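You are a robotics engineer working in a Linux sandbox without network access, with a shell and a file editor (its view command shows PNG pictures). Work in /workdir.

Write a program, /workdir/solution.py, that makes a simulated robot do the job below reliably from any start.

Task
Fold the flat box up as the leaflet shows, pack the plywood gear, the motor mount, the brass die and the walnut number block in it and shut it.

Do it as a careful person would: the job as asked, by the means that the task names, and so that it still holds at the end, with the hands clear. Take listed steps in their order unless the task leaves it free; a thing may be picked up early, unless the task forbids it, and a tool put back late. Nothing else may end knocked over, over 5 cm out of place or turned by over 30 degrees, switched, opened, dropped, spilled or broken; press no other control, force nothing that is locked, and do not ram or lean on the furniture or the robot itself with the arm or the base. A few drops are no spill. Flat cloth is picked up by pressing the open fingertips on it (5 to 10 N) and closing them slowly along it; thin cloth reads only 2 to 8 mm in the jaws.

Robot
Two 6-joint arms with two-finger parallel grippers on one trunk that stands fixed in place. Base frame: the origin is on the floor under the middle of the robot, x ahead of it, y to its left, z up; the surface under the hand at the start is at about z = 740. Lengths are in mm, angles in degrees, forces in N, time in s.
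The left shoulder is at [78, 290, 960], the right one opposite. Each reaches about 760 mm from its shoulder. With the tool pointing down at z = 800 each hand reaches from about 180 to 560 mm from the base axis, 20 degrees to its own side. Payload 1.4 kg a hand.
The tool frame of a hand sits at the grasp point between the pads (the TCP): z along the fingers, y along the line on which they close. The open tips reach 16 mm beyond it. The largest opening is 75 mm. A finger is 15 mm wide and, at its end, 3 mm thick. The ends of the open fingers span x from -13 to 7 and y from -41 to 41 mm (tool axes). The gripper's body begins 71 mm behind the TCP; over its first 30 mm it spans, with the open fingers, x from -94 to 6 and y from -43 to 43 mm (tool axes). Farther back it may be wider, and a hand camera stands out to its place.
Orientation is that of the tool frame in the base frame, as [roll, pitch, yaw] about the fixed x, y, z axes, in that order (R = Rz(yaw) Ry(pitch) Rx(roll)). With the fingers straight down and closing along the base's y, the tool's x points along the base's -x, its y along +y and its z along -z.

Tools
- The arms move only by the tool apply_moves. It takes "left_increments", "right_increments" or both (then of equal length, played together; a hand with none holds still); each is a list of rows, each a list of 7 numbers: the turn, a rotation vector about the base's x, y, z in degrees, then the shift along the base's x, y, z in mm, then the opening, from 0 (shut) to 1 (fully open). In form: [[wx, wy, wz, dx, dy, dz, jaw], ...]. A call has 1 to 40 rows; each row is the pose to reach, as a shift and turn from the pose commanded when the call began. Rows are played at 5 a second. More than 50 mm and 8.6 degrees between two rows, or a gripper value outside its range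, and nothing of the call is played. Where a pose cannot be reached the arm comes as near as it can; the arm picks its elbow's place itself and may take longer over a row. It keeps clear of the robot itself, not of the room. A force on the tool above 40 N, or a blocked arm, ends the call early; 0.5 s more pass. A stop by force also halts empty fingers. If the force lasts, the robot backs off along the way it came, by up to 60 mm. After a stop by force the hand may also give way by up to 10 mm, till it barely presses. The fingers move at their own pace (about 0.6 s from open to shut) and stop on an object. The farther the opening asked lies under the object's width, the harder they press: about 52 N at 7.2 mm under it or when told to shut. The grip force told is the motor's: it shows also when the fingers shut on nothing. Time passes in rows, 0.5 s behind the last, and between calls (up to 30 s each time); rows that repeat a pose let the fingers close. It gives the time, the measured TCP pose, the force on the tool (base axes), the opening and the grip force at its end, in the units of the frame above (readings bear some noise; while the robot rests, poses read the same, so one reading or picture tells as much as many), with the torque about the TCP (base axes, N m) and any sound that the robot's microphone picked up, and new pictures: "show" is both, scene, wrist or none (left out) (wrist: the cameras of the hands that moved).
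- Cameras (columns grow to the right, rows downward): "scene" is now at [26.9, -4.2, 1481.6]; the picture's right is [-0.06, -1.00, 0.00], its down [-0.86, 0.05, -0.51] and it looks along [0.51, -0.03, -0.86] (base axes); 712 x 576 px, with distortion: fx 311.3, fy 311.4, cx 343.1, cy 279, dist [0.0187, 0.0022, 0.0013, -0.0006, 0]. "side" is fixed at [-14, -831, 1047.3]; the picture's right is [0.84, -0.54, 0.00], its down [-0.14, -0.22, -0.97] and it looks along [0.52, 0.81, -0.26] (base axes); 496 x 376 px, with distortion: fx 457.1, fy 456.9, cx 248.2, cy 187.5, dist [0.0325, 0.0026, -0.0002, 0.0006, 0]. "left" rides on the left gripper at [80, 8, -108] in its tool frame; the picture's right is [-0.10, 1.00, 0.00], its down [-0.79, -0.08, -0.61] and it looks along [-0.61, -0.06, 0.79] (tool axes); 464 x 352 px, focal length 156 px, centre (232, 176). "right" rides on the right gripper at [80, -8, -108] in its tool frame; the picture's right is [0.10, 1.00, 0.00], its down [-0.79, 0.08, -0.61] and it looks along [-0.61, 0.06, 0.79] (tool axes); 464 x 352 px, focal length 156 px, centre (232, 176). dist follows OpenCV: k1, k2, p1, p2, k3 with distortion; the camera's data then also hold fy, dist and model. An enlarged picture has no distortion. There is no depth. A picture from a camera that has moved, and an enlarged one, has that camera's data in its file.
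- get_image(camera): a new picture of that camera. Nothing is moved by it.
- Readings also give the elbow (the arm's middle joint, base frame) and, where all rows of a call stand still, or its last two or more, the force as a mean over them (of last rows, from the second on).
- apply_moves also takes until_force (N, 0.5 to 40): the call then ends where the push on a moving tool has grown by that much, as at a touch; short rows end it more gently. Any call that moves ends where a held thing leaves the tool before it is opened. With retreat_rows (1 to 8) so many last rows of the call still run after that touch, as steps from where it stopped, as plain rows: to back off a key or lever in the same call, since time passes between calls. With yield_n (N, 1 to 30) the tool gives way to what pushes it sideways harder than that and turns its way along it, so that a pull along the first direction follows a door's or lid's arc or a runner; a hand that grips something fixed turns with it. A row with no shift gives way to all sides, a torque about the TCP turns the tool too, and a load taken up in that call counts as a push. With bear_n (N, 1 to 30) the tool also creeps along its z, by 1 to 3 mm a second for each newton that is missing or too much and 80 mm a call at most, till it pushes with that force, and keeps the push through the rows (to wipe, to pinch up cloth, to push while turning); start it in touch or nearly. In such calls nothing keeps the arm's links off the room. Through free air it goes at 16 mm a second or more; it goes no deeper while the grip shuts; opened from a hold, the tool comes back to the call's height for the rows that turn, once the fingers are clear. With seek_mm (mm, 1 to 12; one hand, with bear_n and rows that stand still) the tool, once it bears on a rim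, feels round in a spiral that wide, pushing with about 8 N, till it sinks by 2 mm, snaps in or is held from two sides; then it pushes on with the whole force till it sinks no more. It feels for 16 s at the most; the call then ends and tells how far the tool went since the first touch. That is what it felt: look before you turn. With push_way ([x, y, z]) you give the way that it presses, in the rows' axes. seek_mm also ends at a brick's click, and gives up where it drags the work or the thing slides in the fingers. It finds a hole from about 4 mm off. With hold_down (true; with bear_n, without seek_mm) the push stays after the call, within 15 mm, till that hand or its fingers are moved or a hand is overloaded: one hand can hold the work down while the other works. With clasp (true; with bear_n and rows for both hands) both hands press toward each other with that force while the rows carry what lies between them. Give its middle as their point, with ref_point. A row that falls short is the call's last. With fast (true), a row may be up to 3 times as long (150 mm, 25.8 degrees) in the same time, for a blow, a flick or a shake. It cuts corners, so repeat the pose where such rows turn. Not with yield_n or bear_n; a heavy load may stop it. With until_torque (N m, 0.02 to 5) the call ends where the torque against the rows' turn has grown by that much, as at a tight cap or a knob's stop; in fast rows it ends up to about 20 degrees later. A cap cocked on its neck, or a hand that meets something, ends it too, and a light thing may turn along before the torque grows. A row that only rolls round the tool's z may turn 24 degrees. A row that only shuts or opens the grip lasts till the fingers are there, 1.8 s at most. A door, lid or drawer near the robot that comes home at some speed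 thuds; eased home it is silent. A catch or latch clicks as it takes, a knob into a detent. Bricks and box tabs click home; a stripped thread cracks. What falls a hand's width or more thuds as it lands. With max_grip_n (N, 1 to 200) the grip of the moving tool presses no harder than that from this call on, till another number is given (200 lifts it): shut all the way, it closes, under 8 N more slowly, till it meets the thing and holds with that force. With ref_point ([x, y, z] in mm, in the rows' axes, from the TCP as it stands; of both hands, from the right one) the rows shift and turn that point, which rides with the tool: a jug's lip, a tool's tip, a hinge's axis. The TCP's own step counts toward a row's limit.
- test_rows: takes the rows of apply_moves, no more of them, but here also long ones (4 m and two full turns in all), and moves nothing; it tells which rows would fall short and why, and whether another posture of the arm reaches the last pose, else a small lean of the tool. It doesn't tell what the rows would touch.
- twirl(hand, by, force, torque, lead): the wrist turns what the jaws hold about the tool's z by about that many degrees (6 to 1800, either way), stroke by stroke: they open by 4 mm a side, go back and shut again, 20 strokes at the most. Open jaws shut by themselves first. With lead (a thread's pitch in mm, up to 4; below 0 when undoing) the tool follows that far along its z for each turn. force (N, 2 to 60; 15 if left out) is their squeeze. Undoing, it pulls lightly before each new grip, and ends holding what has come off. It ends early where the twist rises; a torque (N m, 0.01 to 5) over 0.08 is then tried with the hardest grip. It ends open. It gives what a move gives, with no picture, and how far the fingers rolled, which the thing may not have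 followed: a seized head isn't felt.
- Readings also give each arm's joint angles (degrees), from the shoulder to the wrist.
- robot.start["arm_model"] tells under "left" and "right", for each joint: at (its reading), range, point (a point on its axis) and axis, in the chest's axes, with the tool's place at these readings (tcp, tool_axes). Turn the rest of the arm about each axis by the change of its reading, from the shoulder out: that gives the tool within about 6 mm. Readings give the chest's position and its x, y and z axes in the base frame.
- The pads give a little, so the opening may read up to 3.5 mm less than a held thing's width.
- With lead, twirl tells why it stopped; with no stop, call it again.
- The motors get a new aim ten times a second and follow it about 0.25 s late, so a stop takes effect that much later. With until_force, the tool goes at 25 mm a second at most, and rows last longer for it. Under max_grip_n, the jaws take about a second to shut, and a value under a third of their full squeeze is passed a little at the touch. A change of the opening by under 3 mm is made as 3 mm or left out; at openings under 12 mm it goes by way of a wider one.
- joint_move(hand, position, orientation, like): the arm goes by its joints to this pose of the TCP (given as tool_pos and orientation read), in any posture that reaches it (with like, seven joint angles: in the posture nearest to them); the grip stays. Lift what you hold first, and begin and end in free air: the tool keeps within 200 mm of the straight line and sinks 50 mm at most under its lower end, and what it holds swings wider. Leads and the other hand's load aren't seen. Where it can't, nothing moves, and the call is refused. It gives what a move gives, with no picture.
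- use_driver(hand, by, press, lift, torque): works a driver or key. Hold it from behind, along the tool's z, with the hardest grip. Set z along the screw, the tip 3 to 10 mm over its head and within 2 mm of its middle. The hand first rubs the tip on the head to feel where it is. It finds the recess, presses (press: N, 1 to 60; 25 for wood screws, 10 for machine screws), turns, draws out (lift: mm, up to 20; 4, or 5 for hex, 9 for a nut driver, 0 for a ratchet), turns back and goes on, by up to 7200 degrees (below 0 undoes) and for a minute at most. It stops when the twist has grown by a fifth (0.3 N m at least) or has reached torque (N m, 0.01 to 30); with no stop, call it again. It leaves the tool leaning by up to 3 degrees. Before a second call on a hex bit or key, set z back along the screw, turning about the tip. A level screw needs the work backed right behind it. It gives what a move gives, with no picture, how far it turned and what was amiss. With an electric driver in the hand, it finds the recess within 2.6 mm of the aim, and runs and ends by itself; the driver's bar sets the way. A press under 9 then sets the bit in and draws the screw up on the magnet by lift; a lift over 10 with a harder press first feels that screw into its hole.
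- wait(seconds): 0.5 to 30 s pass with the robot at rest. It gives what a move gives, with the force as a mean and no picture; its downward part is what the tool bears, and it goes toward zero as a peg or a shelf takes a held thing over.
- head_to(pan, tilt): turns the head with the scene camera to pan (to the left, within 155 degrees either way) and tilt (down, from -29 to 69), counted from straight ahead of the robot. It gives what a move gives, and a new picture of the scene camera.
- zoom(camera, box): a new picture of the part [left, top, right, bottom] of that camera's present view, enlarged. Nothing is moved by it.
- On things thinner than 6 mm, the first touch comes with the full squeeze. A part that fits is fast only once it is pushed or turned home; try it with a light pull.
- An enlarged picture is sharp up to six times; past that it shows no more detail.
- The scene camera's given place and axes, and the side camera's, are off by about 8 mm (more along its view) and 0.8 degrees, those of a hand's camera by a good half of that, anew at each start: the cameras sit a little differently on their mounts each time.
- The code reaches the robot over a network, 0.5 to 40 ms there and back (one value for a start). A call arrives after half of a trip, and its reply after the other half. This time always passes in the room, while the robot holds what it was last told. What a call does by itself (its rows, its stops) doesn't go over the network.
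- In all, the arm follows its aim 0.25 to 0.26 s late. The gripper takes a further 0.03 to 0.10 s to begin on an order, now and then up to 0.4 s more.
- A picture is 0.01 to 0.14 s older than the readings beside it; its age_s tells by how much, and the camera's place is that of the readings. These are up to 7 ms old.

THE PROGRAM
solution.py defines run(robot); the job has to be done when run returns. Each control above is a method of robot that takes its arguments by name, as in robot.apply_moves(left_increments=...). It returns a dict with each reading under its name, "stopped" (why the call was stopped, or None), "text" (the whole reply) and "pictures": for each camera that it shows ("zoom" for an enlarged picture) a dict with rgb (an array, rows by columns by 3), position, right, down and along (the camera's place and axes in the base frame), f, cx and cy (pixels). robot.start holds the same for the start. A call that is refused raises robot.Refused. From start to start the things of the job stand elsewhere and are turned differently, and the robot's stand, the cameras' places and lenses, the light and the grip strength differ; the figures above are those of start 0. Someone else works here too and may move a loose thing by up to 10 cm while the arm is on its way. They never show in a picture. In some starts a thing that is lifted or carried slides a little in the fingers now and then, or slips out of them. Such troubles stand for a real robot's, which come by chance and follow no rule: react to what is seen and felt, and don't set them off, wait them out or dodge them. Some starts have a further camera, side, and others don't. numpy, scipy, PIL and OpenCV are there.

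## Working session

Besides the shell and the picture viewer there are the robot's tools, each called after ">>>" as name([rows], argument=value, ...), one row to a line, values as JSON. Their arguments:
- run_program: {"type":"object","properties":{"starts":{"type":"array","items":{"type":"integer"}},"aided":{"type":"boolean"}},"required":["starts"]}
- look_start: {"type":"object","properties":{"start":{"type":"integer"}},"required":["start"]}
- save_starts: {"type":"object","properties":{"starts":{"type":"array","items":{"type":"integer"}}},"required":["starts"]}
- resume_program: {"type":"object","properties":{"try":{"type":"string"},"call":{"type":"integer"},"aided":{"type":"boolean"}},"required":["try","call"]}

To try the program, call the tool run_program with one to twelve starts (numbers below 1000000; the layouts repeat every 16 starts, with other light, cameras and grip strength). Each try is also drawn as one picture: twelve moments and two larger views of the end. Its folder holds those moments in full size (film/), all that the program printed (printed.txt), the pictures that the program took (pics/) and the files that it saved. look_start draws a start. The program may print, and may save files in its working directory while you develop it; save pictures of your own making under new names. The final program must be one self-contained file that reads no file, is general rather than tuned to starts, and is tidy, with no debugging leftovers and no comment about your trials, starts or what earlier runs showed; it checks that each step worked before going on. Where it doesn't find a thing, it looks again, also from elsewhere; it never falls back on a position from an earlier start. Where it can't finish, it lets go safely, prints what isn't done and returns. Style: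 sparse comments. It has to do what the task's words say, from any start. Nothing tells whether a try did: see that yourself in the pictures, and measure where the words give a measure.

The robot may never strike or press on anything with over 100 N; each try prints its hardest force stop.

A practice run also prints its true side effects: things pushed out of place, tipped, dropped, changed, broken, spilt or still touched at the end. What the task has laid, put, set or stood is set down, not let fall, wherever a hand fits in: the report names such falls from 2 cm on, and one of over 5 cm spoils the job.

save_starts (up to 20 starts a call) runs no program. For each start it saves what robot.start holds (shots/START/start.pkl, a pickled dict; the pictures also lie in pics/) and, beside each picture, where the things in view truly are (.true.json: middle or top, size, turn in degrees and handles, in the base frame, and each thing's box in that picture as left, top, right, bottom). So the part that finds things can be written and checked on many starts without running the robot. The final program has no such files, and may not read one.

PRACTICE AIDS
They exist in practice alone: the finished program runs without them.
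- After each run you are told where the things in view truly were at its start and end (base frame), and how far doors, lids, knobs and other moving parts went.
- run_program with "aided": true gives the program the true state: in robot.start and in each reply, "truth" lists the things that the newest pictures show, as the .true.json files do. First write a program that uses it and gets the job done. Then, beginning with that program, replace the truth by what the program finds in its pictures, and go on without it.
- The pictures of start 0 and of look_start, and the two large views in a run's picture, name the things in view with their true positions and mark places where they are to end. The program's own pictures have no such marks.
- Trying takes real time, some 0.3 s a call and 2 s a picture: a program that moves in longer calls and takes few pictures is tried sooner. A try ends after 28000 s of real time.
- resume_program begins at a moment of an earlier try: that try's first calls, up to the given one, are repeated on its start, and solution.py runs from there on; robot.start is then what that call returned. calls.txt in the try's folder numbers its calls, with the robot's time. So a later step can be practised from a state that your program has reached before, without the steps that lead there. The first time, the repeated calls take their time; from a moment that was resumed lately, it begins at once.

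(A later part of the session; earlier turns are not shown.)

View /tmp/a.png

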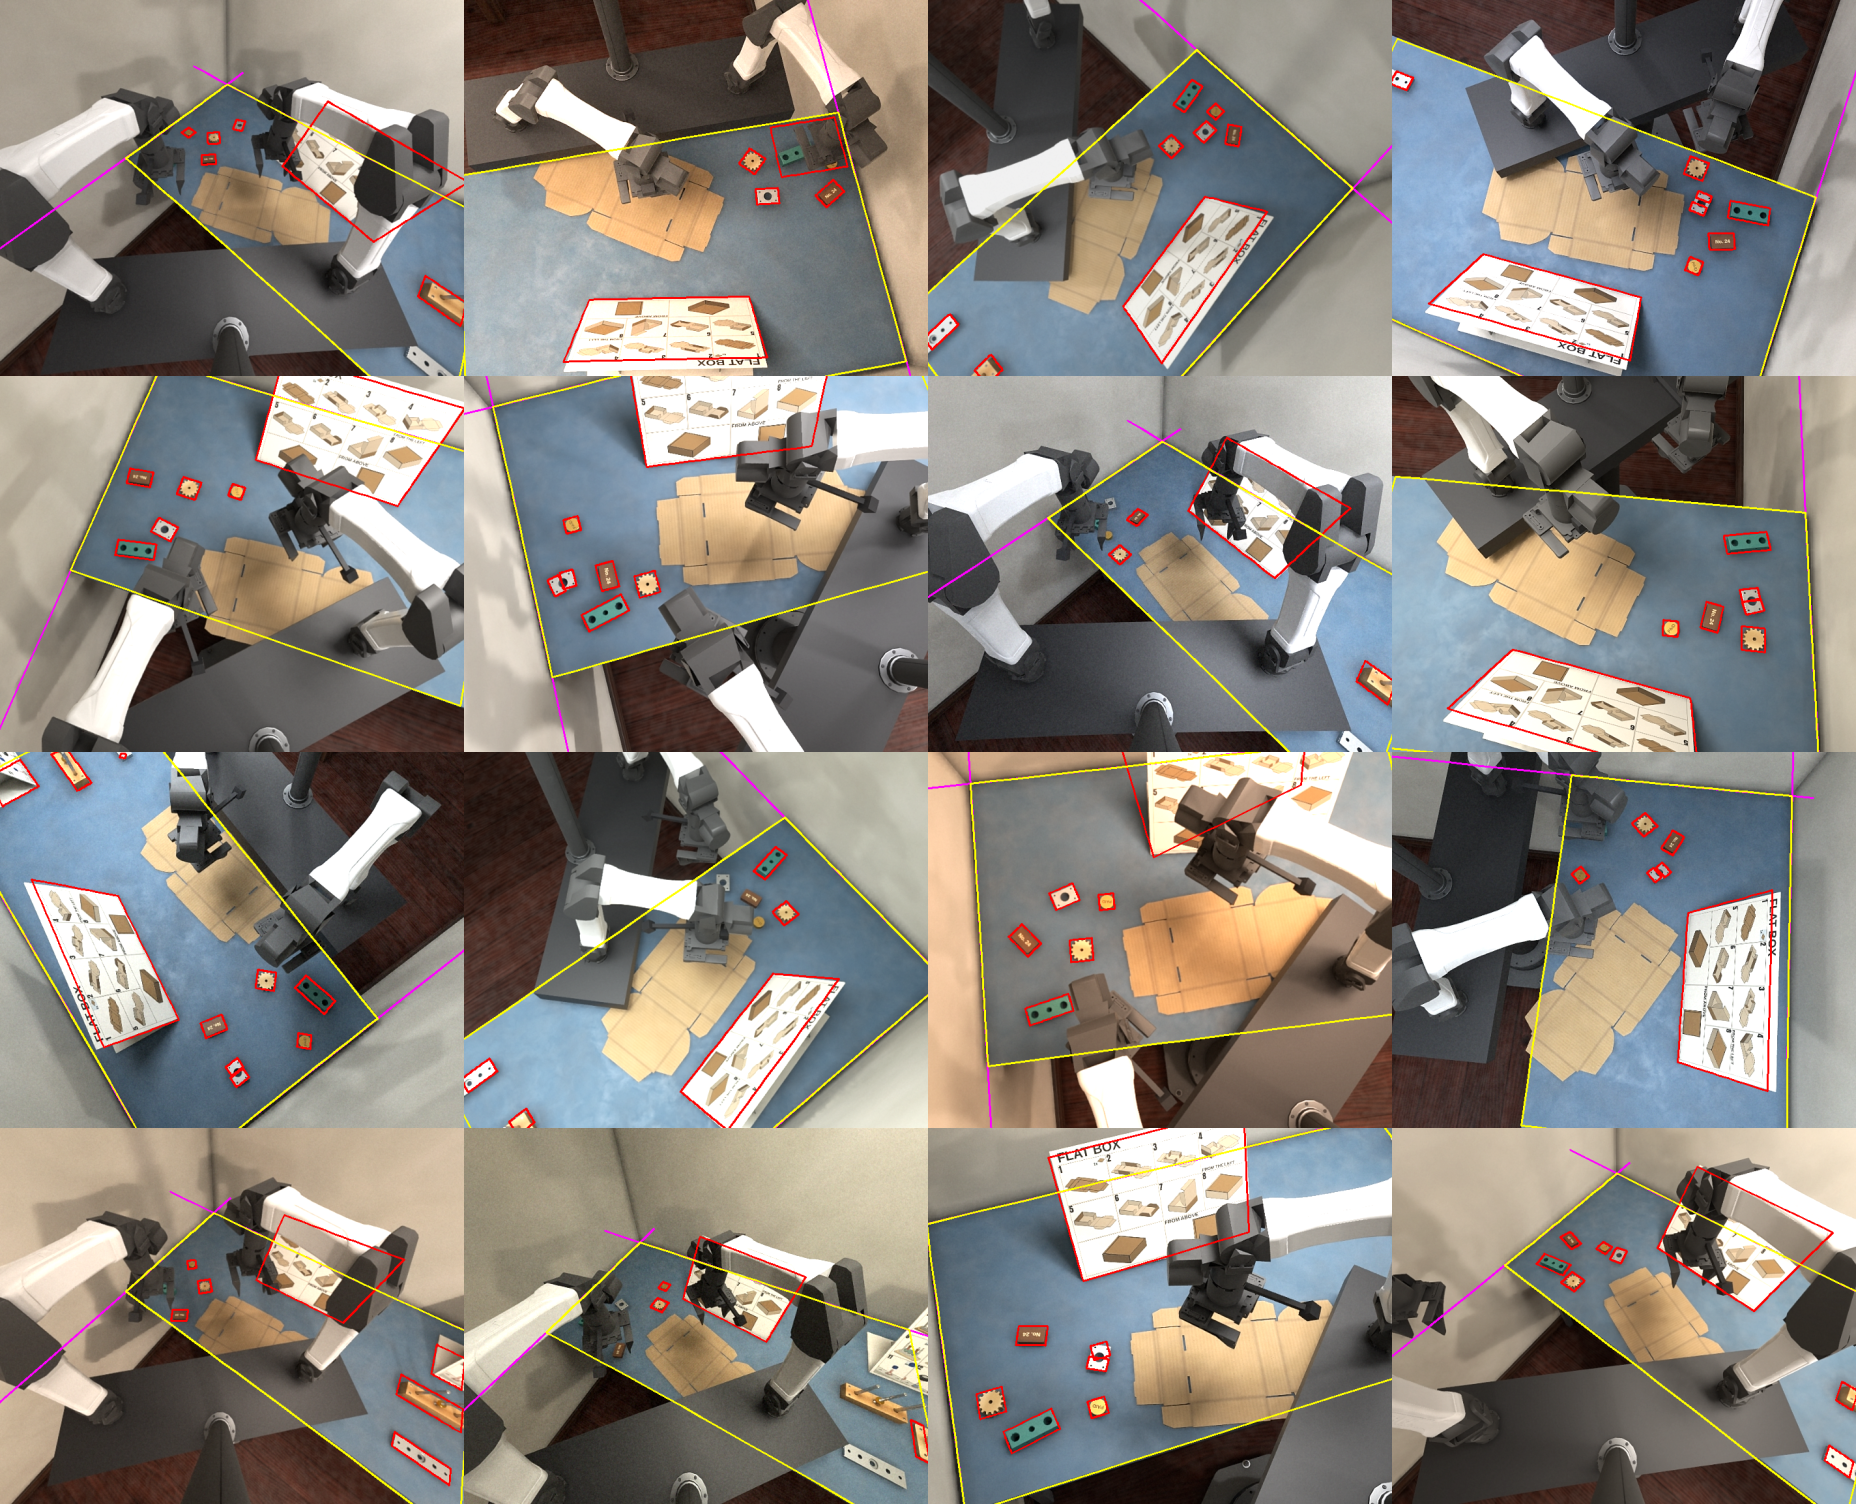

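```bash
cd /workdir/dev; grep -v '^   \*' ../runs/049_start14/log.txt | tail -62 | cut -c1-210; sed -n '/^def roll_rows/,/^def roll_strokes/p' ../runs/049_start14/solution.py | tail -14; tail -32 ../runs/049_start14/solution.py | cut -c1-200| grep -v ^SAVED | head -28; head -14 ../runs/053_start14/log.txt | cut -c1-200
```

```text
   look 517.8 box 393,-88,742 81 t0 inner=1.9 top=3.2
   look 519.6 box 393,-88,742 81 t0 
      prised True tips [4.3 2.4] [50.2 27.7] grip 9.8 w 52.4 F [-2.4  2.3 18.5] M [-5.3  0.3 -0.1] 19.1
   look 526.8 box 393,-86,742 81 t0 front=-0.8 inner=3.2
   look 529.1 box 393,-86,742 81 t0 
   >> 301 stopped in row 14 (left hand): the held thing left the tool; the commanded pose is now the measured one
      prised False tips [7.9 5.7] [45.9 31.5] grip 4.5 w 45.9 F [ 1.2  2.6 17.4] M [-5.9  3.2  2.7] 16.4
   look 537.5 box 383,-86,742 79 t0 inner=8.7
   look 539.6 box 383,-86,742 79 t0 
   >> 309 stopped in row 13 (left hand): the held thing left the tool; the commanded pose is now the measured one
      prised False tips [4.5 4.4] [43.9 25.9] grip 4.6 w 44.9 F [-0.7  2.2 19. ] M [-3.9 -0.2  0.1] 11.1
   look 548.6 box 382,-88,742 79 t0 inner=15.4 top=4.1
== prised: call 313 t 548.6 wall 421
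   look 552.0 box 382,-88,742 79 t0 
   look 557.2 box 382,-88,741 79 t0 front=0.6
left 7.6 [-48.7  -4.8  17.7] [-18.8 -18.8 -88.6]
[ 90.7   3.  -50.    0.    0.6  19.6]
  3 behind 3 tips [94.  4.] [94.  4.] w 0.0 grip 39.4 push [-0.  0.  0.] [0. 0. 0.]
   [1] 3 side: box 382,-88,741 79 t0 top=5.0
[ 78.8  30.  -50.    0.   13.1  27.6]
  4 behind 6 tips [83. 26.] [83. 26.] w 0.0 grip 39.6 push [-1.  0.  3.] [0. 0. 0.]
[ 66.2  50.4 -45.    0.   27.4  32.6]
  5 behind 2 tips [68. 50.] [68. 50.] w 0.0 grip 39.5 push [-1.  0.  3.] [0. 0. 0.]
   [2] 5 side: box 382,-88,741 79 t0 front=23.3 inner=26.0 top=13.6
[ 48.7  66.9 -38.    8.   43.5  33.6]
  6 behind 1 tips [51. 69.] [56. 64.] w 7.5 grip 0.1 push [-1.  0.  3.] [0. 0. 0.]
[ 27.8  77.8 -30.   20.   59.6  33.6]
  7 behind 1 tips [30. 82.] [48. 71.] w 20.4 grip 0.0 push [-1.  0.  3.] [0. 0. 0.]
[  4.8  82.4 -24.   32.   75.7  33.6]
  8 behind 3 tips [ 5. 87.] [34. 73.] w 32.0 grip 0.1 push [-1.  1.  1.] [0. 0. 0.]
[-18.8  79.3 -18.   42.   90.   37.6]
  9 behind 3 tips [-17.  84.] [23. 71.] w 42.2 grip 0.1 push [-1.  1.  1.] [0. 0. 0.]
   [3] 9 side: box 382,-88,741 79 t0 front=89.4 front_ear-=89.5 front_ear+=89.7
[-33.6  65.2 -14.   48.   90.   68. ]
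  10 behind 5 tips [-31.  73.] [16. 61.] w 47.9 grip 0.0 push [-1.  0. -0.] [0. 0. 0.]
[-37.8  53.6 -10.   50.   90.   86. ]
  11 behind 4 tips [-37.  61.] [13. 52.] w 50.7 grip 0.0 push [-1. -0. -1.] [0. 0. 0.]
   [4] 11 side: box 382,-88,741 79 t0 inner=42.2 front_ear-=100.9 front_ear+=98.9 top=42.1
[-38.6  44.3  -6.   50.   90.  102. ]
  12 behind 6 tips [-38.  53.] [12. 47.] w 50.7 grip 0.1 push [-0. -2. -5.] [0. 0. 0.]
[-35.9  35.8  -2.   46.   90.  118. ]
  13 behind 10 tips [-44.  37.] [ 1. 34.] w 45.9 grip 0.2 push [-3.  3. -1.] [0. 0. 0.]
   [5] 13 side: box 382,-88,741 79 t0 front=90.1 inner=81.5 front_ear-=92.7 front_ear+=92.7 side+=83.4 top=38.2
   >> 350 stopped in row 1 (left hand): the held thing left the tool; the commanded pose is now the measured one
[-31.   28.4   1.   39.   90.  134. ]
  14 behind 4 tips [-34.  34.] [ 5. 34.] w 39.1 grip 1.2 push [-3.  3. -1.] [0. 0. 0.]
   >> 354 stopped in row 1 (left hand): the held thing left the tool; the commanded pose is now the measured one
[-24.7  21.7   3.   30.   90.  150. ]
  15 behind 5 tips [-26.  30.] [ 4. 32.] w 29.2 grip 1.1 push [-2.  3. -4.] [0. 0. 0.]
   [6] 15 side: box 382,-88,741 79 t0 front=88.9 inner=107.5 side-=85.2 side+=85.2
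   >> 358 stopped in row 1 (left hand): the held thing left the tool; the commanded pose is now the measured one
[-17.2  17.1   3.   20.   90.  165. ]
  16 behind 19 tips [-16.   4.] [4. 5.] w 20.1 grip 1.4 push [-3.  4.  3.] [0. 0. 0.]
   [7] 16 side: box 382,-88,741 79 t0 front=90.4 inner=122.2 side-=87.4 side+=87.4 top=45.0
[ -8.4  14.6   2.    9.   90.  180. ]
  17 behind 12 tips [-7. 10.] [ 2. 10.] w 9.2 grip 6.6 push [-3.  5. 10.] [0. 0. 0.]
   [8] 17 side: box 382,-87,744 79 t2 back=1.7 inner=120.2 top=59.2
== pinched: call 365 t 589.8 wall 537
   look 595.2 box 382,-87,741 79 t0 back=0.3 front=51.7 inner=70.2 front_ear-=83.4 side-=85.0 front_ear+=85.0 side+=82.2 top=30.5
   [9] end side: box 382,-87,741 79 t0 
   [10] end left: box 382,-87,741 79 t0 
== front: call 371 t 595.2 wall 550
    under = max(y - z + 7, on_inner_wall(f, g, 33)[0])
    rows = [(y + 30, 75, -50, 0, f, g), (y + 12, 22, -50, 0, f, g), (y + 5, 3, -50, 0, f, g), (under, 3, -50, 0, f, g)]
    rising = [(f + (90 - f) * k, g + more, 35, roll, opening) for k, more, roll, opening in (
        (0.14, 8, -50, 0), (0.3, 13, -45, 0), (0.48, 14, -38, 8), (0.66, 14, -30, 20), (0.84, 14, -24, 32), (1, 18, -18, 42))]
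    for front, fold, distance, roll, opening in rising + [
            (90, 68, 37, -14, 48), (90, 86, 38, -10, 50), (90, 102, 39, -6, 50), (90, 118, 39, -2, 46), (90, 134, 39, 1, 39),
            (90, 150, 40, 3, 30), (90, 165, 41, 3, 20), (90, 180, 42, 2, 9)]:
        slope = front + fold
        tip = on_inner_wall(front, fold, distance) - np.interp(slope, (110, 170), (4, 1.4)) * rx(slope)[1:, 2] - (0, CARD / 2)
        rows.append((*tip, roll, opening, front, fold))
    return rows + [(-19, z, 0, 31, 90, 180) for z in (20, 80)]


def roll_strokes(angles):
    rig=cheat(robot); rig.look('right')
    for name in ('back_ear-','back_ear+','front_ear+','front_ear-'):
        if rig.belief[name]<60: rig.fold_ear(name)
    for name in ('side+','side-'):
        if rig.belief[name]<80: rig.straighten(name)
    save(rig,'straight')
    for i in range(4):
        if rig.belief['top']+rig.belief['inner']>22: break
        rig.attempt(rig.prise,'top')
    save(rig,'prised')
    front(rig)
def front(rig):
    way,holder=rig.pin(*roll_strokes(rig.belief.angles()))
    T=rig.belief.box()@way.T; s=way.side; log(s,way.score,holder.T[2][:3,3],rotvec(way.T[-1][:3,:3]@DOWN))
    rig.noting='front'; rig.snaps=(3,5,9,11,13,15,16,17); rig.snapat=((90,0,35),110)
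    rig.follow(s,T[:3],way.opening[:3])
    rows=roll_rows(rig.belief['front'],rig.belief['top']+rig.belief['inner'])
    for i in range(3,len(T)-2):
        b=rig.force(s,T[i],way.opening[i],limit=18,lag=6,tries=3); log(np.array(rows[i])); rig.note(s,i,b)
        if b>25: break
    save(rig,'pinched')
    rig.relax(s)
    rig.follow(s,T[-2:],way.opening[-2:])
    rig.unpin(holder); rig.look(s)
    snap(rig,'end',*rig.snapat,cams=('side',s))
    save(rig,'front')

_run=run
   look 589.9 box 382,-87,744 79 t2 back=1.7 front=90.5 inner=120.2 back_ear-=85.0 side-=87.8 back_ear+=84.8 front_ear+=90.0 side+=87.7 top=59.3
   >> 369 stopped in row 3 (left hand): the held thing left the tool; the commanded pose is now the measured one
  0 behind 0 tips [-9. 26.] [ 1. 26.] w 9.9 grip 9.1 push [0. 0. 0.] [0. 0. 0.]
   *  box 381,-87,741 79 t0 back=0.3 top=56.4
   look 598.2 box 377,-88,742 81 t1 top=57.8
[[ -0.7   0.5   0.4  69.4]
 [  0.6   0.8   0.1 -61.6]
 [ -0.2   0.3  -0.9  72.9]
 [  0.    0.    0.    1. ]] 26.133256906075047
True
  0 behind 0 tips [-8. 54.] [-8. 54.] w 0.0 grip 41.9 push [0. 0. 0.] [0. 0. 0.]
   *  box 375,-88,742 81 t1 front_ear-=90.0
   [1] touch side: box 375,-88,742 81 t1 
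== touch: call 378 t 602.0 wall 43
```

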